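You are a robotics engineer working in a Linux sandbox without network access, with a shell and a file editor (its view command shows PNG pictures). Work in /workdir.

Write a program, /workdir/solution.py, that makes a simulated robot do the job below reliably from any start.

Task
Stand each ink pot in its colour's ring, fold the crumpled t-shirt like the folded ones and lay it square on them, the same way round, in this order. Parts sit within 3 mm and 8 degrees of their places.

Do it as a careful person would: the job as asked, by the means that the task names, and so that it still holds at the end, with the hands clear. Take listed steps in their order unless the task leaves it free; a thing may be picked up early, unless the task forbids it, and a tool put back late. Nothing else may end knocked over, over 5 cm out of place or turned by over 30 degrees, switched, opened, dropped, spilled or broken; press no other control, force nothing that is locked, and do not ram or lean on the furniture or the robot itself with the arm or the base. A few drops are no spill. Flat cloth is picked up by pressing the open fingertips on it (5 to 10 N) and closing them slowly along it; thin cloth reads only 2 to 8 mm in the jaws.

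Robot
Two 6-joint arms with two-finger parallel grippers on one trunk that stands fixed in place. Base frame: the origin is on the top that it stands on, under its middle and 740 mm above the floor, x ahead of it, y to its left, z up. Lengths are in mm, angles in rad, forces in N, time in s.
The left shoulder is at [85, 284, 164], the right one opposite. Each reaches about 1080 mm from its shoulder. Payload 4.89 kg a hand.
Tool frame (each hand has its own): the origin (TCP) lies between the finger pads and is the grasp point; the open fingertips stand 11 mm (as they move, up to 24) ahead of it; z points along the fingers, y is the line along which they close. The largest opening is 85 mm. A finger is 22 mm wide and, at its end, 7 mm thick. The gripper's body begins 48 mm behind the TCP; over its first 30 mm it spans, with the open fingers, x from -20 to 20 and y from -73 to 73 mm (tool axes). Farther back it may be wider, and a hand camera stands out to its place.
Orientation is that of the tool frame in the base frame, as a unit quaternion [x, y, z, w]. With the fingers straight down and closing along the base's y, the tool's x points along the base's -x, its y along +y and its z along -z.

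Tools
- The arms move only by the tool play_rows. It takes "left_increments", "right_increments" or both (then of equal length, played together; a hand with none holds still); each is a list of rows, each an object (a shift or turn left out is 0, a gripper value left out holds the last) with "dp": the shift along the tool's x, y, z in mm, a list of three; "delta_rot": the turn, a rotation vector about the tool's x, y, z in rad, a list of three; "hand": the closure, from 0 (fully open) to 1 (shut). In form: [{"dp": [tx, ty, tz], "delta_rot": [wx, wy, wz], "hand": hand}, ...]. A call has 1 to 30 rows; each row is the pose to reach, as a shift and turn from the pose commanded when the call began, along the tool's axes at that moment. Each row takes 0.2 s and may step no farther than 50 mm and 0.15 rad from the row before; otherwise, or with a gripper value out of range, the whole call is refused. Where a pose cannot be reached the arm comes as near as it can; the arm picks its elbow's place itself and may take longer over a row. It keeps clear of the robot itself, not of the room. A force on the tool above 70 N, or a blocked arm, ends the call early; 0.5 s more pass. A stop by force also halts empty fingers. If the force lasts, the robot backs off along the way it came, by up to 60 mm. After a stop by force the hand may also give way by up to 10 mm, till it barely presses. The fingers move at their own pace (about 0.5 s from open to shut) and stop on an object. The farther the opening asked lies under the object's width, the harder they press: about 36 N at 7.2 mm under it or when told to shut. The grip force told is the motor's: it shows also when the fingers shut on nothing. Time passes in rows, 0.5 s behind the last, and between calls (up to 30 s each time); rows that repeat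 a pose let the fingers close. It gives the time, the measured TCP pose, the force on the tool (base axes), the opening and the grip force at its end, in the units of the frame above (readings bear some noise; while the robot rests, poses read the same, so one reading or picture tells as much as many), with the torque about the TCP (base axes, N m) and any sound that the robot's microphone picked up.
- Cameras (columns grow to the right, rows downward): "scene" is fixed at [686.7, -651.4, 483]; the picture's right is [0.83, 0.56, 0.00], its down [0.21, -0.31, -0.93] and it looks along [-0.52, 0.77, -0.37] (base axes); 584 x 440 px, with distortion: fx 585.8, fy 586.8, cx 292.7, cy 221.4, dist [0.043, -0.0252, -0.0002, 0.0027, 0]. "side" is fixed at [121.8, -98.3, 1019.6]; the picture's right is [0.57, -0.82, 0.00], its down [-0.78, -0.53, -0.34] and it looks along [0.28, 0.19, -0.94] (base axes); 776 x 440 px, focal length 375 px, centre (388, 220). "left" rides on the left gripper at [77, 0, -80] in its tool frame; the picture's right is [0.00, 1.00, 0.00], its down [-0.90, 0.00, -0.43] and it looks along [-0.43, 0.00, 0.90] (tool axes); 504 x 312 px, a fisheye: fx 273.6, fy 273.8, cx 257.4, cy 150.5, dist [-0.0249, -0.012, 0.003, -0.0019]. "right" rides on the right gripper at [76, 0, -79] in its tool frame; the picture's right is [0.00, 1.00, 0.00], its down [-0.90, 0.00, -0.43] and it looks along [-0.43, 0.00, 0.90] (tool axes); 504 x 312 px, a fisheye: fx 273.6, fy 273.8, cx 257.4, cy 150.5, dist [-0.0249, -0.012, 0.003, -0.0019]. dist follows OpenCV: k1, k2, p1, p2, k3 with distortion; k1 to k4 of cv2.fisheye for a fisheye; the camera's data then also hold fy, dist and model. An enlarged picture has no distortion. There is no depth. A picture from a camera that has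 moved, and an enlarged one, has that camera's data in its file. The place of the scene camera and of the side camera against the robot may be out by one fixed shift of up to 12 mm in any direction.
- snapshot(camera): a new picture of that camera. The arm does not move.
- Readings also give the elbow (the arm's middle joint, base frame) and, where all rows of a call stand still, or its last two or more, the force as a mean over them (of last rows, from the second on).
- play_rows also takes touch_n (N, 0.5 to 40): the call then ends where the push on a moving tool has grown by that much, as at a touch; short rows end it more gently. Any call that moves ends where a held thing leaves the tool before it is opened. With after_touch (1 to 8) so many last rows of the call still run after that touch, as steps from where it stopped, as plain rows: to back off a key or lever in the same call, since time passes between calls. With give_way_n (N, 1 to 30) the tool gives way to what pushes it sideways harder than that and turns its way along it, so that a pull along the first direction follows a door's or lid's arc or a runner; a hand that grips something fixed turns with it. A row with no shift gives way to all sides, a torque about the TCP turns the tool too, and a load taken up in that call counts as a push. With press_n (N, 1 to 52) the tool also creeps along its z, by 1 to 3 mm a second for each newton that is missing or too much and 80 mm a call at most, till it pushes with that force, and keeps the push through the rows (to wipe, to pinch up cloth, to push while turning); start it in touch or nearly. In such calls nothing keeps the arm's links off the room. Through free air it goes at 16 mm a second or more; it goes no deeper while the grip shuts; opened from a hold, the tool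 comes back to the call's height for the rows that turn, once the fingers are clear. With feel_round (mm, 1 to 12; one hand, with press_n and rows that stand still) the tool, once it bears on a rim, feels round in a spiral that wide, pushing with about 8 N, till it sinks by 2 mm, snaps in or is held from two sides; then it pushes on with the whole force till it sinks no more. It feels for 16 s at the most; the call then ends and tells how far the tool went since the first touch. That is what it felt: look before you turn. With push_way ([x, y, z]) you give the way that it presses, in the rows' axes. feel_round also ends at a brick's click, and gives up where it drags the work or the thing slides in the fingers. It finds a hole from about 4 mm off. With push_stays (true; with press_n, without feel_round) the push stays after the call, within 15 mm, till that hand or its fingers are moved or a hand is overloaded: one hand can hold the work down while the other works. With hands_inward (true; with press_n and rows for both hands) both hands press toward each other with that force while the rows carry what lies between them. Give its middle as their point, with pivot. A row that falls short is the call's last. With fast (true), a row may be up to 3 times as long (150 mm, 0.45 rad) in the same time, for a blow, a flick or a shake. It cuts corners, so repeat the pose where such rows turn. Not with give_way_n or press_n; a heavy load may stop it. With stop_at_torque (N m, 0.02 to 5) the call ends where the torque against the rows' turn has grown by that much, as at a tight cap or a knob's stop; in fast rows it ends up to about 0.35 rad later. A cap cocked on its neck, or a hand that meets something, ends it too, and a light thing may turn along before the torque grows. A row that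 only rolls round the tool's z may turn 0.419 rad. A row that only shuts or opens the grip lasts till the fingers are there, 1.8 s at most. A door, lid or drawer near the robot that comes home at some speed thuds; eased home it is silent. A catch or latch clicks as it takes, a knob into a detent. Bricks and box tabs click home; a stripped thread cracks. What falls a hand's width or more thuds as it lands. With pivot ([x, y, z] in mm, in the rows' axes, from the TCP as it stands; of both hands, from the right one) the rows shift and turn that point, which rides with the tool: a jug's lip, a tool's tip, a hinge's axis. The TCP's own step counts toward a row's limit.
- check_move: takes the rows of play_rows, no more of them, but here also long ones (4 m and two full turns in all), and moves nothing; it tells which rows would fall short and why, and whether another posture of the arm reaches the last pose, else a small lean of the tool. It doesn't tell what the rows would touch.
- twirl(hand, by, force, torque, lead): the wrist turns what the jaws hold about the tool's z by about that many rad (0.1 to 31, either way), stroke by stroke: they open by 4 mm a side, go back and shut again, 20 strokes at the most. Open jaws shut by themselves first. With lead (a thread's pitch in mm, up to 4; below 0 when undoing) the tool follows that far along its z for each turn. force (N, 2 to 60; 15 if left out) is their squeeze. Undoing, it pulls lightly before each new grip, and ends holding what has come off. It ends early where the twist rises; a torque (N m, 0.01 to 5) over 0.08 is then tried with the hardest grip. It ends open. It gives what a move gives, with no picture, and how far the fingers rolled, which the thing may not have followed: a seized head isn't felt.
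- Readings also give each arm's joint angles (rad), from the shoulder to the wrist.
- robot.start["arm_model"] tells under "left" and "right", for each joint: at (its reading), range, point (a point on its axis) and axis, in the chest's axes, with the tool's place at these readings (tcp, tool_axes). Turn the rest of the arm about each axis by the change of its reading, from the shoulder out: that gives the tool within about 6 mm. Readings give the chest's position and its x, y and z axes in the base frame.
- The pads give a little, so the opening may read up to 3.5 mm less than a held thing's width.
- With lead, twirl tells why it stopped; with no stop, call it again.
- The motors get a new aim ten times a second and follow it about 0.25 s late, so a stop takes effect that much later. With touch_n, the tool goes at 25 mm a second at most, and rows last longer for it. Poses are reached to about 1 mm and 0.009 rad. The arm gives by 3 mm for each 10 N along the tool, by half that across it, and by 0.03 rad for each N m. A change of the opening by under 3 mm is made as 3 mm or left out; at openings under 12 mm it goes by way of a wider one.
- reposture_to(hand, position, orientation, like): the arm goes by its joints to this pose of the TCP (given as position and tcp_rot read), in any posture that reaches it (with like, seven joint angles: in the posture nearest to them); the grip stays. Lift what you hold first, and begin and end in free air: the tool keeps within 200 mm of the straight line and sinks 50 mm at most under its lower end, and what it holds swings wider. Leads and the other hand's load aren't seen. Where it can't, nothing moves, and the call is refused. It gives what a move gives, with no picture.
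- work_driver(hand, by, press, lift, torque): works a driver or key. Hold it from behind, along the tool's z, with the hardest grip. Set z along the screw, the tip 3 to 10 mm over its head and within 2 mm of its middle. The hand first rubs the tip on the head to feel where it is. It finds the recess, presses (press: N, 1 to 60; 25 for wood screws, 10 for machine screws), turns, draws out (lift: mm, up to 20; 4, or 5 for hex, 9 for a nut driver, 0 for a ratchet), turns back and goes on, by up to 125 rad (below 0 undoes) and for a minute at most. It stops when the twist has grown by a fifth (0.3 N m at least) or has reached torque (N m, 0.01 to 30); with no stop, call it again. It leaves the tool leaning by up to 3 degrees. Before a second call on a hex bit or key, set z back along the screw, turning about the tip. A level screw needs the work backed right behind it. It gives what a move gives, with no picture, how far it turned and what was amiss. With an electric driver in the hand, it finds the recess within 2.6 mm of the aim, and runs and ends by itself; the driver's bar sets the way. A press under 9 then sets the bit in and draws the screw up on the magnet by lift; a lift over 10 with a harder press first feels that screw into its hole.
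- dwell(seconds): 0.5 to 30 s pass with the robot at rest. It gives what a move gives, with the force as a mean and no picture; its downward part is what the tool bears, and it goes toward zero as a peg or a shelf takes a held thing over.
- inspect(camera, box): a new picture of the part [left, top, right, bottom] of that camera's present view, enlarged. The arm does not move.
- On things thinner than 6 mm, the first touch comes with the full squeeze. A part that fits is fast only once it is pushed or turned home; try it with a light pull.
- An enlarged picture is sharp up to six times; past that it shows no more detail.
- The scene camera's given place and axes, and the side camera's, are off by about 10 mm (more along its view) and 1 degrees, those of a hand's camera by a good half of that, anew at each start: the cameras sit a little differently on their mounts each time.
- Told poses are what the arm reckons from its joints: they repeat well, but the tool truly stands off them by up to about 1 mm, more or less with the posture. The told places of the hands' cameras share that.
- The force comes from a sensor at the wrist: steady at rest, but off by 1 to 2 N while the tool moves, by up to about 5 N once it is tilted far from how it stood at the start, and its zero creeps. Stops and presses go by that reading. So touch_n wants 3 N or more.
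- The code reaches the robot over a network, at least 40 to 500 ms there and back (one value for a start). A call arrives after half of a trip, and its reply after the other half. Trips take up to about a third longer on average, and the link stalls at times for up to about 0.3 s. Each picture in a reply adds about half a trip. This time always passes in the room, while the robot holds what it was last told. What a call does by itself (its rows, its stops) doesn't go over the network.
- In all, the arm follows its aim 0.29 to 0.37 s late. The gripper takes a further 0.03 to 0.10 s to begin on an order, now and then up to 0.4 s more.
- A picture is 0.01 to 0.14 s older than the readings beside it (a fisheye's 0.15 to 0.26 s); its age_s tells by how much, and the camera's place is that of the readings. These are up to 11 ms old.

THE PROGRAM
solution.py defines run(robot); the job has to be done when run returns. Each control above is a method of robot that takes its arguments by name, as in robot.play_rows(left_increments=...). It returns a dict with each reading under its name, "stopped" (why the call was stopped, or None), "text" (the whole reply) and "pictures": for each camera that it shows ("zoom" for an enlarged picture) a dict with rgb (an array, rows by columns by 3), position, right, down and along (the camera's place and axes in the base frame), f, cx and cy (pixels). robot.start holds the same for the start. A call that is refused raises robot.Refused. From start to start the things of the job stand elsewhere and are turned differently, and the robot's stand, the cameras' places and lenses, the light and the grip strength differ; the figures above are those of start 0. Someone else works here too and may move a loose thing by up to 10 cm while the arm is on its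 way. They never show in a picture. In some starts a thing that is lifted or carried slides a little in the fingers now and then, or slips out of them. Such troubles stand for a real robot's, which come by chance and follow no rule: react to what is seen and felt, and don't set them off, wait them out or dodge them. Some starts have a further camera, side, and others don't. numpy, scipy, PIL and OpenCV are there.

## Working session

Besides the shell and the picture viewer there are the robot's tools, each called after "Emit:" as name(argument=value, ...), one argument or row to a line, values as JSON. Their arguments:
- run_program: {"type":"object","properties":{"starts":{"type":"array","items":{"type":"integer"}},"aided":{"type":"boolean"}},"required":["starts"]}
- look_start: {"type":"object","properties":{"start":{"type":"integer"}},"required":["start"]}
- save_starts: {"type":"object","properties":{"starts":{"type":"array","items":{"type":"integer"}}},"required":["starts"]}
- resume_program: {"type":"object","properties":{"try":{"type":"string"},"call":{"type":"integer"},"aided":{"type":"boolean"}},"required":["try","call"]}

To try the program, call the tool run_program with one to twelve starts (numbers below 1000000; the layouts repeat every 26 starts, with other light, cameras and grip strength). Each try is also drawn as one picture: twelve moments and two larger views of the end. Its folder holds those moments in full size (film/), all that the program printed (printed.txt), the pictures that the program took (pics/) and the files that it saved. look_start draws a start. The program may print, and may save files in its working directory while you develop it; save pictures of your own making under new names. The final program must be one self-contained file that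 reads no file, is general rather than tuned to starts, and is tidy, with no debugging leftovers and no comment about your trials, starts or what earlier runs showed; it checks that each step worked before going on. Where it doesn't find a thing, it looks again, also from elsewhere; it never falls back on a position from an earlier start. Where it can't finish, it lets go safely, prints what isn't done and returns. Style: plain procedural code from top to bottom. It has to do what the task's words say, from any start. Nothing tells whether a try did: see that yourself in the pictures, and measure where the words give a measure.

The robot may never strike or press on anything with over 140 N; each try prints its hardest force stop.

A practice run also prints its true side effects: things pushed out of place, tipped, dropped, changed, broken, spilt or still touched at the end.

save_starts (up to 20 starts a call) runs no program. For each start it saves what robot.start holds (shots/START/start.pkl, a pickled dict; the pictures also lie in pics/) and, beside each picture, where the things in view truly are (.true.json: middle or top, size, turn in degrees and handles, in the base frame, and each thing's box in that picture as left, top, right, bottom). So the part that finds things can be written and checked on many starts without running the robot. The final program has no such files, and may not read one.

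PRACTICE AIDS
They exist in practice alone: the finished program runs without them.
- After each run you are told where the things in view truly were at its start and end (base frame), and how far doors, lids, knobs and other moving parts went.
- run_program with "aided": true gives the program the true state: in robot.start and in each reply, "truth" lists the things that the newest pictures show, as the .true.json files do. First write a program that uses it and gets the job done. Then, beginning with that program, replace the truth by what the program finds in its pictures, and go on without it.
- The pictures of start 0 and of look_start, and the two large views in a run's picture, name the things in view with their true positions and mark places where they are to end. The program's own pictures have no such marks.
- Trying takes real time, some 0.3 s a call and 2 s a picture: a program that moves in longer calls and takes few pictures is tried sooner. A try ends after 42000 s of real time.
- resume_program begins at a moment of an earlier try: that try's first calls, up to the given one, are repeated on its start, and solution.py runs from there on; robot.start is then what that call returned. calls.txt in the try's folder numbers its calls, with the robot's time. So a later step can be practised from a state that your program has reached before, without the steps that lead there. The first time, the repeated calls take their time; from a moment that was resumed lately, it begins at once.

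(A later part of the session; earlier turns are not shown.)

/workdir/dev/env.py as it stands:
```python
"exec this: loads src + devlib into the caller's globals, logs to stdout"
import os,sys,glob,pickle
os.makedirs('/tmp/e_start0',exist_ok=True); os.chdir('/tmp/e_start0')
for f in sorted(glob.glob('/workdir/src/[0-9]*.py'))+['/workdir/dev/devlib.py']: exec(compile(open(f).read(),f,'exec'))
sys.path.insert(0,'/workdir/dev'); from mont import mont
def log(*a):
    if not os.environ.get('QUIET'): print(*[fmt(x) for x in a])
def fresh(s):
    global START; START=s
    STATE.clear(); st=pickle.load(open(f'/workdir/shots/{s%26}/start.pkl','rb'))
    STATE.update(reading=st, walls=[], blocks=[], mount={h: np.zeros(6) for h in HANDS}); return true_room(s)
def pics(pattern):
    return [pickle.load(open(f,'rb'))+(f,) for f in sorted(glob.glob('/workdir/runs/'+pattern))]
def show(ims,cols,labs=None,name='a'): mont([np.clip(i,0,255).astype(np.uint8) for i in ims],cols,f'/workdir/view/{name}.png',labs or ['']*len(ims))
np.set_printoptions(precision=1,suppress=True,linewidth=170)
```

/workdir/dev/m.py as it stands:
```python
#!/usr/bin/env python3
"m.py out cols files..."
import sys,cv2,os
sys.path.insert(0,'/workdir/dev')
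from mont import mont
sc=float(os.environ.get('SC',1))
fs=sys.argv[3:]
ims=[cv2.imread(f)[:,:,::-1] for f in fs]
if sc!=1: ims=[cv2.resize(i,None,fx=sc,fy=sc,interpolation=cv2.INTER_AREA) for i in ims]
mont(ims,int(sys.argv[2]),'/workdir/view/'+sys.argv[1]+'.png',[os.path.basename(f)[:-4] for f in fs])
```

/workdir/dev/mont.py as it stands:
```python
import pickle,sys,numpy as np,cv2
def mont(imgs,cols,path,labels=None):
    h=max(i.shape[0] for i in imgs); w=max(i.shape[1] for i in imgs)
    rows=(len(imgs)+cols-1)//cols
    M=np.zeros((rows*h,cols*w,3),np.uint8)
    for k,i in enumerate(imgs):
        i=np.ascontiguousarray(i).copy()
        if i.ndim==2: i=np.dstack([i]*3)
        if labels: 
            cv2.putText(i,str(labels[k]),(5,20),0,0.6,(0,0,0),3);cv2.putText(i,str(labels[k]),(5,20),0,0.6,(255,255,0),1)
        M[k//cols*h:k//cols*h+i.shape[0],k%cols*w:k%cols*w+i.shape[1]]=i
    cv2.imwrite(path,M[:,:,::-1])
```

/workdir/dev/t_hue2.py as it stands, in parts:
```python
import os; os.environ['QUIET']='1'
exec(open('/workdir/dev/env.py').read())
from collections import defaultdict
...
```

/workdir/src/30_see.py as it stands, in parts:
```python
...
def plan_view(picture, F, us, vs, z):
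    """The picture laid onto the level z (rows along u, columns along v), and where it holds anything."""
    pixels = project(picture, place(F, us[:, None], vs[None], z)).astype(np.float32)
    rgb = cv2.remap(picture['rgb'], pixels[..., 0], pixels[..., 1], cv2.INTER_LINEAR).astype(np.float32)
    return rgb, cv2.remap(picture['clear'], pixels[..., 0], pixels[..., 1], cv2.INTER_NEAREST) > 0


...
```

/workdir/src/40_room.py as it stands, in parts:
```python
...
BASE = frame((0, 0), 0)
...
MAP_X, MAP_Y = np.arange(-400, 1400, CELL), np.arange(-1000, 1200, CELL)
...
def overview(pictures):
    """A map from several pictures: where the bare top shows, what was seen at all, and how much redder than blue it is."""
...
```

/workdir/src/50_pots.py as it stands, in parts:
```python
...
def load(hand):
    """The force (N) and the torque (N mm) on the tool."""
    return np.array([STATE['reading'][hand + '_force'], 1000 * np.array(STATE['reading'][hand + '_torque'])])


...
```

View /workdir/view/a.png

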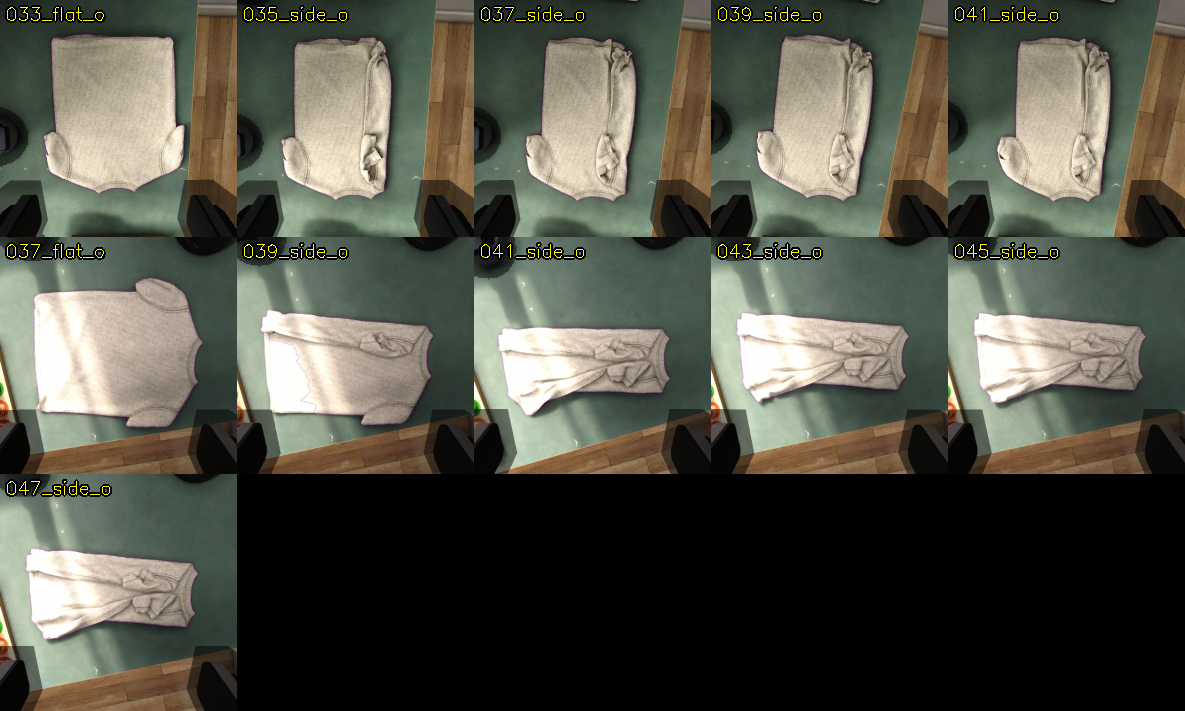

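```bash
cd /workdir; export OMP_NUM_THREADS=1; cat > dev/stages.py <<'EOF'
"stages.py RUN STARTS: rectified views of each look, in the flat frame"
import os,re; os.environ['QUIET']='1'
exec(open('/workdir/dev/env.py').read())
ims=[];labs=[]
for s in sys.argv[2:]:
    run=f'{sys.argv[1]}_start{s}'; L=open(f'/workdir/runs/{run}/log.txt').read().split('\n'); fresh(int(s))
    F=[np.array(eval(l[6:l.index(']')+1])) for l,n in zip(L,L[1:]) if l.startswith('frame [') and 'flat?' in n][-1]
    names=[f[:-6] for f in sorted(glob.glob(f'/workdir/runs/{run}/my/*_o.jpg'))]
    names=[n for n in names if n.endswith('flat')][-1:]+[n for n in names if n[-4:] in('side','half')][:3]; row=[]
    for n in names:
        p=pickle.load(open(n+'.pkl','rb'))[0]; us,vs=np.arange(40,-480,-1.6),np.arange(230,-230,-1.6)
        im=plan_view(p,F,us,vs,5.)[0]; im=np.clip(im*190/np.percentile(im[100:180,130:160],70),0,255).astype(np.uint8)
        for v in (-89,0,89): im[::4,int((230-v)/1.6)]=(255,0,0)
        for u in (0,-220,-430): im[int((40-u)/1.6),::4]=(255,0,0)
        row.append(im); labs.append(s+n[-9:])
    ims+=row+[0*im]*(4-len(row)); labs+=['']*(4-len(row))
show(ims,4,labs)
EOF
python3 dev/stages.py 037 104 117 102; for s in 109 104 117 101 102; do echo "=== $s"; sed -n '/_flat call/,$p' runs/037_start$s/log.txt | grep "^frame\|^holds\|^packet\|^end\|^pile\|^plan" | cut -c1-200; done
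```

```text
=== 109
frame [309.1, -92.7, -90.7] hem -428.3 tips [[-0.7, 51.1], [0.7, -51.9]] edges [[-143.2, 132.9], [-184.4, 186.2], [-161.6, 163.9], [-158.4, 161.2], [-158.0, 154.1]]
holds [[-412.5, 147.7], [-110.0, 190.5]]
plan 0.0 {'left': [[448, 318, 24, 0, 0], [387, 319, 38, 0, 0]], 'right': [[487, 15, 24, 0, 0], [343, 17, 38, 0, 0]]}
frame [316.3, -92.3, -89.9] hem -428.1 tips [[0.1, 51.2], [-0.1, -51.1]] edges [[-143.4, 96.6], [-185.4, 101.1], [-159.8, 104.2], [-155.2, 108.8], [-152.1, 105.9]]
holds [[-406.7, 155.1], [-110.0, 186.9]]
plan 101.3 {'left': [[175, 297, 25, 0, 40], [256, 306, 40, -15, 19]], 'right': [[143, 13, 26, 0, 10], [280, 13, 40, 0, 10]]}
frame [300.9, -92.8, -92.1] hem -430.2 tips [[-0.9, 49.7], [1.0, -51.6]] edges [[-83.5, 95.1], [-87.1, 97.7], [-92.0, 97.2], [-100.0, 101.3], [-101.7, 95.1]]
pile [312.6, 566.4, 0.9] [218.3, 182.5] scoops [-2.2, 9.6] votes x10 -24.1
frame [300.9, -92.8, -92.1] hem -430.1 tips [[-1.0, 49.8], [1.0, -51.5]] edges [[-83.4, 95.2], [-87.1, 97.7], [-92.2, 97.1], [-100.3, 101.0], [-102.0, 94.8]]
plan 138.4 {'left': [[406, 326, 25, -30, 1], [391, -94, 54, -30, 1]], 'right': [[229, 326, 24, -10, 0], [210, -82, 52, 0, 0]]}
packet [-229.8, -109.6] [-2.2, 103.9]
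plan 133.9 {'left': [[395, 114, 29, -19, 1], [434, 642, 98, 0, 0]], 'right': [[239, 119, 27, 0, 0], [436, 482, 100, 0, 30]]}
end [-115.0, -113.8] [112.8, 104.8] [109.2, 91.2]
=== 104
frame [374.0, 359.1, 79.5] hem -422.5 tips [[-0.2, 50.3], [0.2, -51.3]] edges [[-146.2, 131.5], [-186.3, 200.0], [-161.4, 163.7], [-159.1, 160.4], [-159.3, 149.8]]
holds [[-409.1, 143.8], [-110.0, 200.1]]
plan 62.7 {'right': [[171, -23, 26, 2, 10], [223, -33, 40, 2, 10]], 'left': [[168, 268, 25, 7, 40], [337, 250, 39, -13, 12]]}
frame [370.4, 358.9, 79.4] hem -430.0 tips [[-0.5, 51.6], [0.5, -51.6]] edges [[-149.3, 88.0], [-189.5, 90.3], [-163.8, 90.0], [-159.7, 89.8], [-159.8, 92.4]]
holds [[-402.5, 163.3], [-110.0, 192.4]]
plan 0.0 {'right': [[443, -64, 24, 0, 0], [353, -47, 38, 0, 0]], 'left': [[525, 218, 24, 0, 0], [380, 245, 38, 0, 0]]}
frame [379.0, 355.3, 80.3] hem -433.5 tips [[-0.2, 50.7], [0.2, -50.6]] edges [[-90.9, 88.4], [-90.7, 89.1], [-89.6, 90.6], [-93.0, 91.9], [-93.2, 95.7]]
pile [365.1, 614.8, 0.9] [217.1, 182.4] scoops [-2.3, 9.6] votes x10 -24.0
frame [379.0, 355.3, 80.3] hem -433.5 tips [[-0.2, 50.7], [0.2, -50.6]] edges [[-90.9, 88.3], [-90.7, 89.1], [-89.7, 90.6], [-93.1, 91.9], [-93.2, 95.7]]
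plan 52.9 {'left': [[226, -45, 24, 10, -2], [304, 361, 53, -7, 16]], 'right': [[390, -68, 24, -10, 2], [463, 335, 54, -19, 3]]}
packet [-228.8, -91.8] [-8.6, 103.0]
plan 136.5 {'left': [[271, 159, 29, -10, 1], [485, 691, 98, 0, 0]], 'right': [[426, 138, 29, -30, 4], [488, 526, 99, -1, 40]]}
end [-113.8, -112.3] [117.1, 99.3] [108.5, 91.2]
=== 117
frame [387.8, 373.3, 77.2] hem -432.8 tips [[-1.5, 50.4], [1.8, -52.5]] edges [[-147.6, 135.2], [-186.9, 204.3], [-163.7, 166.7], [-159.6, 162.8], [-154.7, 151.9]]
holds [[-424.2, 146.0], [-110.0, 205.4]]
plan 94.9 {'right': [[164, -15, 26, 2, 10], [220, -28, 40, 2, 10]], 'left': [[179, 292, 25, -5, 40], [346, 266, 40, -1, 10]]}
frame [383.7, 371.6, 72.1] hem -435.8 tips [[-7.0, 49.5], [7.2, -51.9]] edges [[-184.3, 72.8], [-201.5, 67.9], [-184.7, 63.8], [-188.9, 58.8], [-194.5, 63.1]]
holds [[-406.8, 193.2], [-110.0, 199.4]]
plan 0.0 {'right': [[429, -71, 24, 0, 0], [287, -25, 38, 0, 0]], 'left': [[526, 210, 24, 0, 0], [372, 260, 38, 0, 0]]}
frame [395.1, 371.4, 74.9] hem -438.9 tips [[-2.4, 53.2], [2.4, -50.1]] edges [[-90.1, 78.3], [-87.8, 75.9], [-82.6, 76.3], [-80.4, 75.0], [-72.5, 80.6]]
pile [365.0, 614.8, 0.9] [217.2, 181.2] scoops [-0.9, 9.6] votes x10 -22.5
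frame [394.9, 371.6, 74.9] hem -439.0 tips [[-2.2, 52.8], [2.2, -50.6]] edges [[-90.7, 77.7], [-88.2, 75.5], [-82.8, 76.1], [-80.3, 75.1], [-72.1, 81.0]]
plan 73.6 {'left': [[218, -25, 24, 10, -3], [337, 400, 51, -4, -14]], 'right': [[349, -50, 25, -29, 8], [451, 347, 54, -14, 19]]}
packet [-233.3, -87.6] [-7.5, 83.5]
plan 129.0 {'left': [[272, 181, 29, -10, 2], [485, 691, 98, 0, 0]], 'right': [[425, 147, 29, -29, 7], [488, 526, 99, -1, 40]]}
end [-121.7, -102.2] [122.1, 96.3] [108.6, 90.6]
=== 101
frame [365.2, 315.9, 88.1] hem -439.6 tips [[-0.9, 50.7], [1.0, -52.4]] edges [[-147.9, 131.3], [-184.2, 204.4], [-159.2, 166.6], [-161.1, 163.2], [-159.7, 157.2]]
holds [[-421.4, 154.8], [-110.0, 205.5]]
plan 69.9 {'right': [[210, -100, 24, 0, 0], [283, -103, 38, 0, 0]], 'left': [[170, 200, 27, 1, 30], [342, 202, 40, 0, 10]]}
frame [355.2, 313.6, 87.3] hem -440.8 tips [[-2.6, 51.4], [2.6, -51.4]] edges [[-155.6, 78.9], [-188.4, 84.9], [-165.2, 87.4], [-167.2, 88.3], [-167.2, 89.5]]
holds [[-415.8, 167.2], [-110.0, 185.5]]
plan 0.0 {'right': [[489, -109, 24, 0, 0], [391, -104, 38, 0, 0]], 'left': [[521, 196, 24, 0, 0], [388, 202, 38, 0, 0]]}
frame [363.6, 311.4, 88.2] hem -441.9 tips [[-1.7, 51.7], [1.7, -51.3]] edges [[-90.0, 79.7], [-90.4, 85.3], [-90.6, 88.1], [-89.3, 90.9], [-89.2, 90.9]]
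pile [363.8, 514.3, 0.9] [218.5, 182.6] scoops [-2.3, 9.6] votes x10 -24.7
frame [363.6, 311.4, 88.2] hem -441.9 tips [[-1.7, 51.7], [1.7, -51.3]] edges [[-90.0, 79.7], [-90.4, 85.4], [-90.6, 88.1], [-89.3, 90.9], [-89.2, 90.9]]
plan 51.5 {'right': [[270, -114, 24, 10, 0], [298, 305, 51, -25, 29]], 'left': [[432, -117, 25, -19, 1], [446, 310, 54, -19, 1]]}
packet [-225.9, -92.3] [-6.3, 96.4]
plan 187.8 {'left': [[277, 106, 29, 10, 0], [485, 590, 98, 0, 0]], 'right': [[437, 101, 29, -19, 1], [494, 430, 99, -15, 29]]}
end [-118.3, -111.0] [118.9, 100.9] [109.2, 91.3]
=== 102
frame [333.9, -109.1, -87.6] hem -435.4 tips [[-1.1, 50.3], [1.0, -51.9]] edges [[-144.8, 123.9], [-187.5, 183.5], [-154.9, 162.0], [-155.3, 158.5], [-154.6, 141.2]]
holds [[-406.1, 148.4], [-110.0, 187.1]]
plan 0.0 {'left': [[451, 302, 24, 0, 0], [388, 300, 38, 0, 0]], 'right': [[502, 8, 24, 0, 0], [363, 2, 38, 0, 0]]}
frame [339.1, -108.2, -89.8] hem -436.4 tips [[-3.4, 50.3], [3.3, -50.8]] edges [[-153.0, 85.6], [-194.4, 87.6], [-162.0, 88.6], [-164.0, 92.5], [-164.6, 88.9]]
holds [[-412.1, 167.0], [-110.0, 197.8]]
plan 58.6 {'left': [[185, 287, 25, 0, 40], [291, 300, 39, -15, 10]], 'right': [[155, -3, 26, 0, 10], [315, 2, 38, 0, 0]]}
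frame [338.6, -103.2, -87.5] hem -436.1 tips [[-0.8, 51.8], [0.8, -51.7]] edges [[-100.0, 87.7], [-97.5, 90.2], [-93.2, 90.1], [-89.0, 92.8], [-83.7, 81.5]]
pile [313.2, 564.5, 0.9] [215.6, 179.7] scoops [-0.9, 9.6] votes x10 -22.2
frame [338.7, -103.2, -87.5] hem -436.1 tips [[-0.7, 51.8], [0.7, -51.8]] edges [[-100.1, 87.7], [-97.5, 90.2], [-93.2, 90.1], [-88.9, 92.8], [-83.6, 81.6]]
plan 95.7 {'left': [[407, 314, 23, -40, -2], [416, -89, 54, -18, -16]], 'right': [[262, 311, 25, -19, -1], [276, -110, 53, -10, 14]]}
packet [-225.5, -98.6] [-2.9, 94.7]
plan 118.8 {'left': [[411, 108, 29, -19, -1], [433, 636, 100, 0, 10]], 'right': [[255, 99, 27, 0, 0], [435, 480, 100, 0, 30]]}
end [-110.9, -117.3] [114.3, 98.6] [107.8, 89.9]
```

View /workdir/view/a.png

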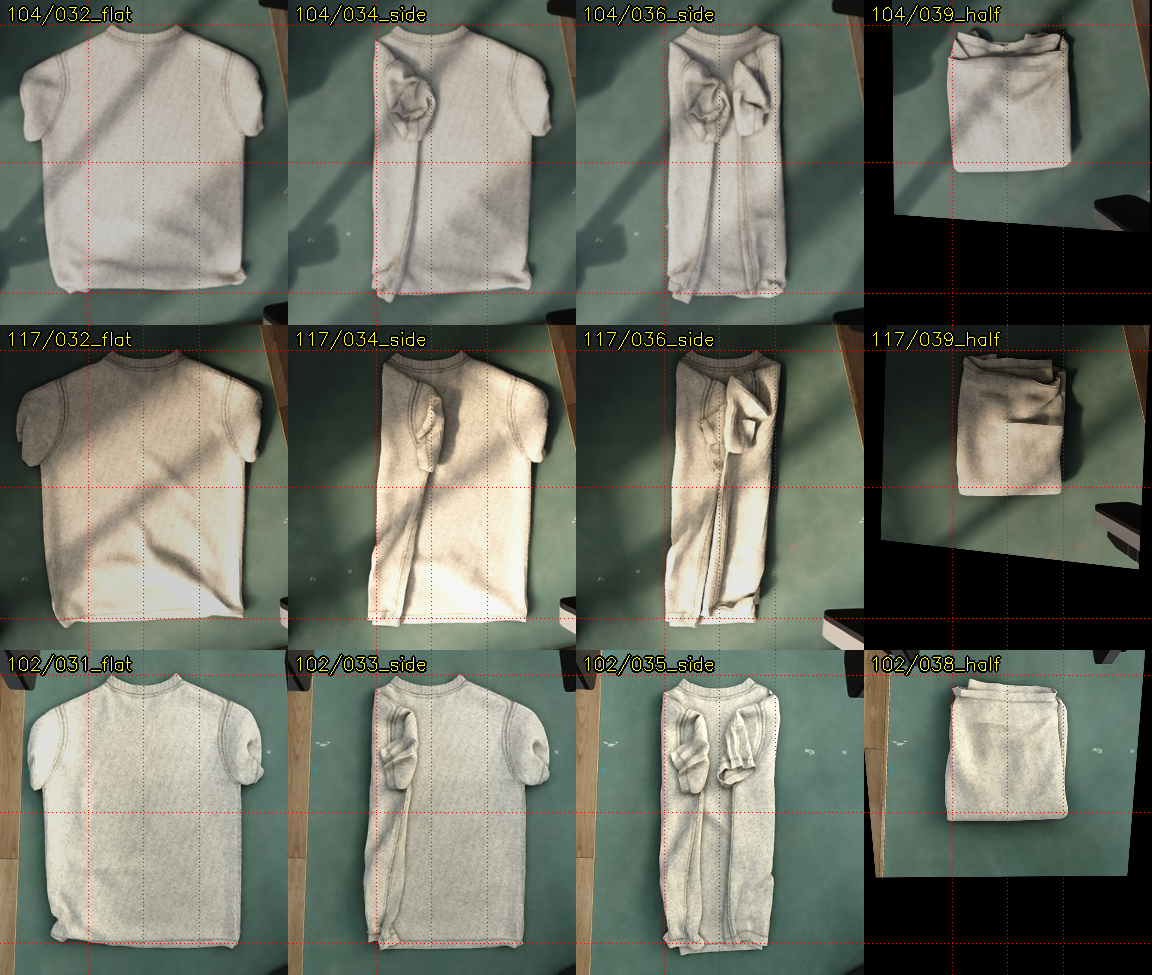

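```bash
cd /workdir; cat runs/037_start113/log.txt | cut -c1-230 | head -50; export OMP_NUM_THREADS=1; SC=0.6 python3 dev/m.py a 4 runs/037_start113/my/*.png; grep -c "held thing left" runs/037_*/log.txt
```

```text
   travel room 92.0
  #1 t=1.9 real=5 rows=6  l:[405, 400, 484] e=0 F=[0.5, 0.4, -1.0]  w=85.2 r:[375, -180, 485] e=0 F=[2.2, 0.0, 1.0]  w=85.2  
  pic my/001_survey call 2
  pic my/002_survey call 3
rack [1.0, [200.0, -100.0, 132.0]]
patches [[-0.6, 421.3, 131.4, np.False_, 174.2], [-0.8, 704.6, 461.4, np.False_, 131.2]]
edges [[134.5, 380.0], [-45.5, 428.9]] walls [[180.0, 235.0], [134.5, 380.0]]
   travel room 55.3
  #4 t=8.4 real=29 rows=14  l:[674, 459, 461] e=2 F=[-0.3, -0.5, 0.1]  w=85.2 r:[426, -729, 261] e=1 F=[0.9, -0.5, 0.0]  w=85.2  
  pic my/003_survey call 5
rack [1.0, [200.0, -100.0, 132.0]]
patches [[-0.7, 480.6, 134.0, np.False_, 387.4], [-0.9, 778.3, 468.6, np.True_, 426.1]]
edges [[45.5, 1083.0], [135.5, 367.0], [-44.5, 430.5]] walls [[180.0, 235.0], [45.5, 1083.0], [135.5, 367.0]]
   travel room 37.2
  #6 t=15.8 real=57 rows=21  l:[510, 584, 260] e=1 F=[0.1, 0.1, 0.5]  w=85.2 r:[461, 110, 461] e=1 F=[0.2, 0.5, 0.0]  w=85.2  
  pic my/004_survey call 7
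rack [1.0, [200.0, -100.0, 132.0]]
patches [[-0.6, 139.5, 954.1, np.False_, 2229.6], [-0.8, 473.6, 135.0, np.True_, 414.7], [-0.9, 778.3, 468.6, np.True_, 426.1]]
edges [[45.5, 1083.0], [-44.5, 430.4]] walls [[180.0, 235.0], [45.5, 1083.0]]
   travel room 60.9
  #8 t=21.6 real=82 rows=21  l:[464, 760, 337] e=418 F=[-0.6, 0.3, -0.3]  w=85.2 r:[618, -171, 400] e=606 F=[0.8, 0.0, -0.2]  w=85.2 stopped in row 9 (left hand): the arm was blocked; the commanded pose is now the 
  TEXT time_s: 21.6 | left_position: [463.8, 759.8, 337.0] | left_tcp_rot: [-0.366, 0.929, -0.051, -0.026] | left_force: [-0.6, 0.3, -0.3] | left_torque: [-0.02, -0.05, 0.01] | left_width: 85.2 | left_finger_force: 0.0 |  ... s z 
  pic my/005_survey call 9
rack [1.0, [200.0, -100.0, 132.0]]
patches [[-0.6, 136.9, 955.6, np.False_, 2209.4], [-0.8, 473.6, 135.0, np.True_, 414.7], [-0.9, 778.3, 468.6, np.True_, 426.1]]
edges [[45.5, 1079.0], [-44.5, 430.3]] walls [[180.0, 235.0], [45.5, 1079.0]]
   travel room 92.0
  #10 t=27.8 real=105 rows=14  l:[691, 531, 449] e=0 F=[-0.4, 0.3, 0.0]  w=85.2 r:[427, -728, 259] e=2 F=[0.1, 0.7, -0.5]  w=85.2  
  pic my/006_survey call 11
rack [1.0, [200.0, -100.0, 132.0]]
patches [[-0.6, 137.1, 955.8, np.False_, 2211.2], [-0.8, 473.6, 135.0, np.True_, 414.7], [-0.9, 776.6, 467.5, np.True_, 418.9]]
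edges [[45.5, 1080.3], [-44.5, 430.3]] walls [[180.0, 235.0], [45.5, 1080.3]]
   travel room 92.0
  #12 t=33.0 real=125 rows=10  l:[556, 108, 450] e=1 F=[0.2, 0.0, -0.1]  w=85.2 r:[428, -728, 260] e=0 F=[0.0, -0.2, -0.4]  w=85.2  
  pic my/007_survey call 13
rack [1.0, [200.0, -100.0, 132.0]]
patches [[-0.6, 137.1, 955.8, np.False_, 2211.2], [-0.7, 476.6, 134.0, np.True_, 425.1], [-0.9, 776.6, 467.5, np.True_, 418.9]]
edges [[45.5, 1080.3], [-44.5, 431.2]] walls [[180.0, 235.0], [45.5, 1080.3]]
   travel room 92.0
  #14 t=40.3 real=152 rows=16  l:[337, 658, 459] e=63 F=[-0.7, 0.5, -0.1]  w=85.2 r:[428, -729, 261] e=1 F=[0.3, 0.5, -0.4]  w=85.2 stopped in row 16 (left hand): the arm was blocked (forearm on something outside 
  TEXT time_s: 40.3 | left_position: [336.9, 657.8, 459.1] | left_tcp_rot: [-0.367, 0.919, -0.069, -0.125] | left_force: [-0.7, 0.5, -0.1] | left_torque: [-0.06, -0.06, 0.05] | left_width: 85.2 | left_finger_force: 0.0 |  ... ts a
  pic my/008_survey call 15
rack [1.0, [200.0, -100.0, 132.0]]
patches [[-0.8, 37.2, 931.8, np.False_, 3184.5], [-0.7, 476.6, 134.0, np.True_, 425.1], [-0.9, 776.6, 467.5, np.True_, 418.9]]
edges [[45.5, 1080.3], [-44.5, 431.2]] walls [[180.0, 235.0], [45.5, 1080.3]]
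   travel room 92.0
  #16 t=44.9 real=170 rows=6  l:[428, 728, 260] e=1 F=[0.0, -0.2, 0.2]  w=85.2 r:[395, -571, 461] e=1 F=[1.0, 0.0, 0.3]  w=85.2  
  pic my/009_survey call 17
GAVE UP the rack, the t-shirt or the pile was not found
  #18 t=46.4 real=176 rows=1  l:[428, 728, 260] e=0 F=[0.0, -0.4, 0.0]  w=60.5 r:[396, -571, 461] e=1 F=[1.1, -0.4, 0.4]  w=60.0  
runs/037_start100/log.txt:0
runs/037_start101/log.txt:0
runs/037_start102/log.txt:0
runs/037_start104/log.txt:0
runs/037_start107/log.txt:0
runs/037_start108/log.txt:0
runs/037_start109/log.txt:0
runs/037_start111/log.txt:0
runs/037_start112/log.txt:2
runs/037_start113/log.txt:0
runs/037_start114/log.txt:0
runs/037_start117/log.txt:0
```

View /workdir/view/a.png

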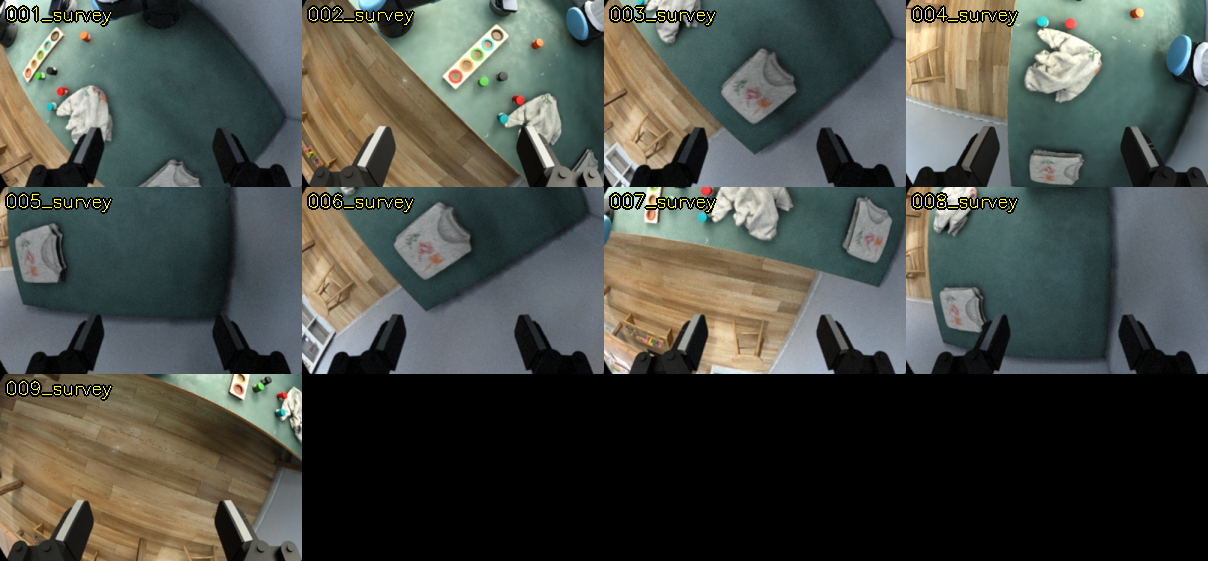

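```bash
cd /workdir; export OMP_NUM_THREADS=1; cat > /tmp/t3.py <<'EOF'
exec(open('/workdir/dev/env.py').read())
fresh(113); P=[p for p,r,t,f in pics('037_start113/my/*.pkl')]; ims=[]
for n in (2,3,4,5):
    bare,seen,w=overview(P[:n]); im=np.dstack([seen*90,bare*160+seen*90,seen*90])[::-1,::-1]; ims.append(cv2.resize(im.astype(np.uint8),None,fx=.8,fy=.8))
for p in (P[0],P[3]):
    rgb,seen=plan_view(p,BASE,MAP_X,MAP_Y,5.); ims.append(cv2.resize((rgb*seen[...,None]*1.5)[::-1,::-1],None,fx=.8,fy=.8))
show(ims,3)
EOF
python3 /tmp/t3.py; for s in 108 112 114; do echo "== $s"; sed -n '/TOPPLED/,$p' runs/037_start$s/log.txt | grep "^lying\|lies\|held thing\|^pot plan\|GAVE\|_check" | grep -v TEXT | cut -c1-210; done
```

```text
== 108
lying [470.0, -83.7] unlike x100 7.1
lying [162.1, -58.3] unlike x100 16.8
  lies [170.1, -54.3, 8.0] score x10 30.0 agree 98.4 widths x10 [-10.0, -10.0, -10.0, -9.0, -5.0, -6.0, -8.0, -7.0, -5.0, -4.0, -5.0, -6.0, -6.0, -5.0, -11.0, -6.0, 5.0, -19.0, -18.0, -20.0, -20.0, -20.0]
lying plan [170.1, -54.3, 8.0] 0.0 right 0.0 45.0 32.0 45
pot plan [[200.0, 'r', 0.0, False], [212.5, 'l', 0.0, False], [218.4, 'r', -18.0, False]]
pot plan [[201.7, 'r', 0.0, False], [212.9, 'l', 0.0, False], [225.7, 'r', -18.0, False]]
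pot plan [[285.4, 'r', 0.0, False], [297.5, 'l', 0.0, False], [376.2, 'r', -18.0, False]]
pot plan [[200.1, 'r', 0.0, False], [212.5, 'l', 0.0, False], [218.5, 'r', -18.0, False]]
pot plan [[6.8, 'r', 0.0, True], [28.1, 'l', 0.0, True], [50.4, 'r', -18.0, True]]
pot plan [[3.1, 'r', 0.0, True], [29.2, 'l', 0.0, True], [39.1, 'r', 18.0, True]]
pot plan [[2.9, 'r', 0.0, True], [28.1, 'l', 0.0, True], [38.9, 'r', -18.0, True]]
pot plan [[32.0, 'l', 0.0, True], [38.7, 'r', 18.0, True], [53.2, 'r', -18.0, True]]
lying [469.1, -84.0] unlike x100 6.5
  lies [468.1, -85.0, 12.0] score x10 27.9 agree 96.8 widths x10 [-8.0, -8.0, -8.0, -8.0, -5.0, -3.0, -23.0, -26.0, -1.0, -4.0, -5.0, -11.0, -11.0, -8.0, -4.0, -12.0, -29.0, -24.0, -17.0, -17.0, -18.0, -18.0]
lying plan [468.1, -85.0, 12.0] 0.0 right 0.0 45.0 32.0 45
pot plan [[200.1, 'r', 0.0, False], [213.0, 'l', 0.0, False], [218.4, 'r', -18.0, False]]
pot plan [[200.1, 'r', 0.0, False], [213.3, 'l', 0.0, False], [218.4, 'r', -18.0, False]]
pot plan [[32.0, 'l', 0.0, True], [38.9, 'r', 18.0, True], [53.0, 'r', -18.0, True]]
pot plan [[200.1, 'r', 0.0, False], [213.6, 'l', 0.0, False], [218.4, 'r', -18.0, False]]
pot plan [[200.1, 'r', 0.0, False], [213.3, 'l', 0.0, False], [218.4, 'r', -18.0, False]]
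pot plan [[200.0, 'r', 0.0, False], [213.0, 'l', 0.0, False], [218.4, 'r', -18.0, False]]
pot plan [[200.1, 'r', 0.0, False], [212.5, 'l', 0.0, False], [218.4, 'r', -18.0, False]]
pot plan [[200.1, 'r', 0.0, False], [213.2, 'l', 0.0, False], [218.4, 'r', -18.0, False]]
pot plan [[200.1, 'r', 0.0, False], [213.2, 'l', 0.0, False], [218.4, 'r', -18.0, False]]
pot plan [[200.1, 'r', 0.0, False], [213.0, 'l', 0.0, False], [218.4, 'r', -18.0, False]]
  pic my/078_check call 234
  pic my/079_check call 236
pot plan [[200.1, 'r', 0.0, False], [212.5, 'l', 0.0, False], [218.4, 'r', -18.0, False]]
pot plan [[200.0, 'r', 0.0, False], [213.0, 'l', 0.0, False], [218.4, 'r', -18.0, False]]
pot plan [[200.1, 'r', 0.0, False], [212.5, 'l', 0.0, False], [218.4, 'r', -18.0, False]]
pot plan [[200.0, 'r', 0.0, False], [213.0, 'l', 0.0, False], [218.4, 'r', -18.0, False]]
pot plan [[200.1, 'r', 0.0, False], [212.5, 'l', 0.0, False], [218.4, 'r', -18.0, False]]
pot plan [[200.1, 'r', 0.0, False], [213.0, 'l', 0.0, False], [218.4, 'r', -18.0, False]]
pot plan [[200.0, 'r', 0.0, False], [213.0, 'l', 0.0, False], [218.4, 'r', -18.0, False]]
pot plan [[200.1, 'r', 0.0, False], [212.5, 'l', 0.0, False], [218.4, 'r', -18.0, False]]
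  pic my/097_check call 296
  pic my/098_check call 298
GAVE UP 1 of the ink pots could not be stood in their rings
== 112
pot plan [[1.2, 'r', 0.0, True], [28.6, 'l', 0.0, True], [37.2, 'r', -18.0, True]]
lying [469.1, -271.1] unlike x100 24.1
  lies [469.1, -269.1, 40.0] score x10 29.6 agree 100.0 widths x10 [-6.0, -6.0, -6.0, -7.0, -7.0, -7.0, -6.0, -7.0, -7.0, -7.0, -7.0, -8.0, -4.0, -5.0, -9.0, -8.0, -18.0, -9.0, -15.0, -15.0, -11.0, -11.0]
lying plan [469.1, -269.1, 40.0] 0.0 right -180.0 -32.0 32.0 -58
pot plan [[2.4, 'r', 0.0, True], [28.2, 'l', 0.0, True], [38.4, 'r', 18.0, True]]
pot plan [[2.3, 'r', 0.0, True], [27.7, 'l', 0.0, True], [38.3, 'r', -18.0, True]]
pot plan [[2.3, 'r', 0.0, True], [27.7, 'l', 0.0, True], [38.3, 'r', -18.0, True]]
pot plan [[33.0, 'l', 0.0, True], [39.8, 'r', 18.0, True], [52.1, 'r', -18.0, True]]
pot plan [[39.5, 'r', 18.0, True], [60.1, 'r', -18.0, True], [61.0, 'l', 0.0, True]]
pot plan [[1.6, 'r', 0.0, True], [28.5, 'l', 0.0, True], [37.6, 'r', -18.0, True]]
  #119 t=244.7 real=842 rows=10  l:[476, 660, 260] e=0 F=[0.5, 0.3, -0.7]  w=48.4 r:[474, -227, 119] e=111 F=[0.4, -0.3, 1.0]  w=0.0 stopped in row 6 (right hand): the held thing left the tool; the commanded po
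pot plan [[1.4, 'r', 0.0, True], [28.5, 'l', 0.0, True], [37.4, 'r', -18.0, True]]
pot plan [[2.3, 'r', 0.0, True], [27.7, 'l', 0.0, True], [38.3, 'r', -18.0, True]]
pot plan [[2.3, 'r', 0.0, True], [27.7, 'l', 0.0, True], [38.3, 'r', -18.0, True]]
pot plan [[2.3, 'r', 0.0, True], [27.8, 'l', 0.0, True], [38.3, 'r', -18.0, True]]
pot plan [[2.3, 'r', 0.0, True], [27.7, 'l', 0.0, True], [38.3, 'r', -18.0, True]]
pot plan [[2.3, 'r', 0.0, True], [27.7, 'l', 0.0, True], [38.3, 'r', -18.0, True]]
pot plan [[0.9, 'r', 0.0, True], [28.0, 'l', 0.0, True], [36.9, 'r', -18.0, True]]
pot plan [[4.7, 'r', 0.0, True], [29.0, 'l', 0.0, True], [41.7, 'r', -18.0, True]]
pot plan [[0.9, 'r', 0.0, True], [27.9, 'l', 0.0, True], [36.9, 'r', -18.0, True]]
pot plan [[0.9, 'r', 0.0, True], [27.9, 'l', 0.0, True], [36.9, 'r', -18.0, True]]
pot plan [[0.9, 'r', 0.0, True], [27.9, 'l', 0.0, True], [36.9, 'r', -18.0, True]]
lying [497.0, -262.5] unlike x100 12.4
  lies [497.0, -261.5, 0.0] score x10 30.0 agree 96.8 widths x10 [-8.0, -7.0, -8.0, -8.0, -5.0, -3.0, -5.0, -1.0, -2.0, -2.0, -3.0, -3.0, -9.0, -2.0, -3.0, -6.0, -21.0, -20.0, -15.0, -15.0, -15.0, -16.0]
lying plan [497.0, -261.5, 0.0] 0.0 right 0.0 45.0 32.0 45
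  pic my/083_check call 240
  pic my/084_check call 242
pot plan [[0.9, 'r', 0.0, True], [28.0, 'l', 0.0, True], [36.9, 'r', -18.0, True]]
  pic my/089_check call 256
== 114
pot plan [[2.3, 'r', 0.0, True], [27.9, 'l', 0.0, True], [38.3, 'r', -18.0, True]]
pot plan [[152.8, 'l', 0.0, True], [188.1, 'r', 18.0, True], [201.1, 'r', -18.0, True]]
pot plan [[35.8, 'l', 0.0, True], [39.6, 'r', 18.0, True], [55.1, 'r', -18.0, True]]
pot plan [[5.1, 'r', 0.0, True], [29.7, 'l', 0.0, True], [39.6, 'r', 18.0, True]]
lying [172.0, 7.5] unlike x100 15.8
  lies [173.0, 7.5, 8.0] score x10 30.0 agree 100.0 widths x10 [-7.0, -6.0, -6.0, -5.0, -5.0, -6.0, -6.0, -6.0, -6.0, -6.0, -6.0, -7.0, -7.0, -6.0, -6.0, -5.0, -19.0, -16.0, -12.0, -12.0, -13.0, -14.0]
lying plan [173.0, 7.5, 8.0] 0.0 right 0.0 45.0 32.0 45
pot plan [[2.5, 'r', 0.0, True], [28.1, 'l', 0.0, True], [38.5, 'r', -18.0, True]]
pot plan [[2.1, 'r', 0.0, True], [28.0, 'l', 0.0, True], [38.1, 'r', -18.0, True]]
pot plan [[2.1, 'r', 0.0, True], [28.0, 'l', 0.0, True], [38.1, 'r', -18.0, True]]
pot plan [[3.1, 'r', 0.0, True], [28.7, 'l', 0.0, True], [39.1, 'r', -18.0, True]]
pot plan [[2.2, 'r', 0.0, True], [28.1, 'l', 0.0, True], [38.3, 'r', -18.0, True]]
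pot plan [[2.1, 'r', 0.0, True], [28.0, 'l', 0.0, True], [38.1, 'r', -18.0, True]]
pot plan [[3.1, 'r', 0.0, True], [28.5, 'l', 0.0, True], [40.0, 'r', -18.0, True]]
pot plan [[3.1, 'r', 0.0, True], [28.5, 'l', 0.0, True], [39.7, 'r', -18.0, True]]
pot plan [[2.1, 'r', 0.0, True], [28.0, 'l', 0.0, True], [38.1, 'r', -18.0, True]]
pot plan [[3.1, 'r', 0.0, True], [28.5, 'l', 0.0, True], [39.8, 'r', -18.0, True]]
pot plan [[2.1, 'r', 0.0, True], [28.0, 'l', 0.0, True], [38.1, 'r', -18.0, True]]
pot plan [[2.3, 'r', 0.0, True], [28.1, 'l', 0.0, True], [38.3, 'r', -18.0, True]]
pot plan [[258.6, 'r', 0.0, False], [269.7, 'l', 0.0, False], [341.0, 'r', -18.0, False]]
pot plan [[3.1, 'r', 0.0, True], [28.5, 'l', 0.0, True], [39.7, 'r', -18.0, True]]
pot plan [[2.1, 'r', 0.0, True], [28.0, 'l', 0.0, True], [38.1, 'r', -18.0, True]]
  pic my/082_check call 214
  pic my/083_check call 216
pot plan [[2.1, 'r', 0.0, True], [28.1, 'l', 0.0, True], [38.1, 'r', -18.0, True]]
pot plan [[2.1, 'r', 0.0, True], [28.0, 'l', 0.0, True], [38.1, 'r', -18.0, True]]
pot plan [[2.9, 'r', 0.0, True], [28.5, 'l', 0.0, True], [39.7, 'r', -18.0, True]]
pot plan [[3.1, 'r', 0.0, True], [28.5, 'l', 0.0, True], [39.9, 'r', -18.0, True]]
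pot plan [[2.8, 'r', 0.0, True], [28.5, 'l', 0.0, True], [39.5, 'r', -18.0, True]]
lying [348.4, -87.7] unlike x100 14.7
  lies [348.4, -89.7, 48.0] score x10 30.0 agree 91.9 widths x10 [-10.0, -9.0, -9.0, -8.0, -5.0, -2.0, -2.0, -6.0, -10.0, -1.0, -1.0, -2.0, -5.0, -4.0, -2.0, -1.0, -16.0, -22.0, -13.0, -14.0, -14.0, -15.0]
lying plan [348.4, -89.7, 48.0] 0.0 right 0.0 45.0 32.0 45
pot plan [[2.2, 'r', 0.0, True], [27.9, 'l', 0.0, True], [38.2, 'r', -18.0, True]]
  pic my/118_check call 300
```

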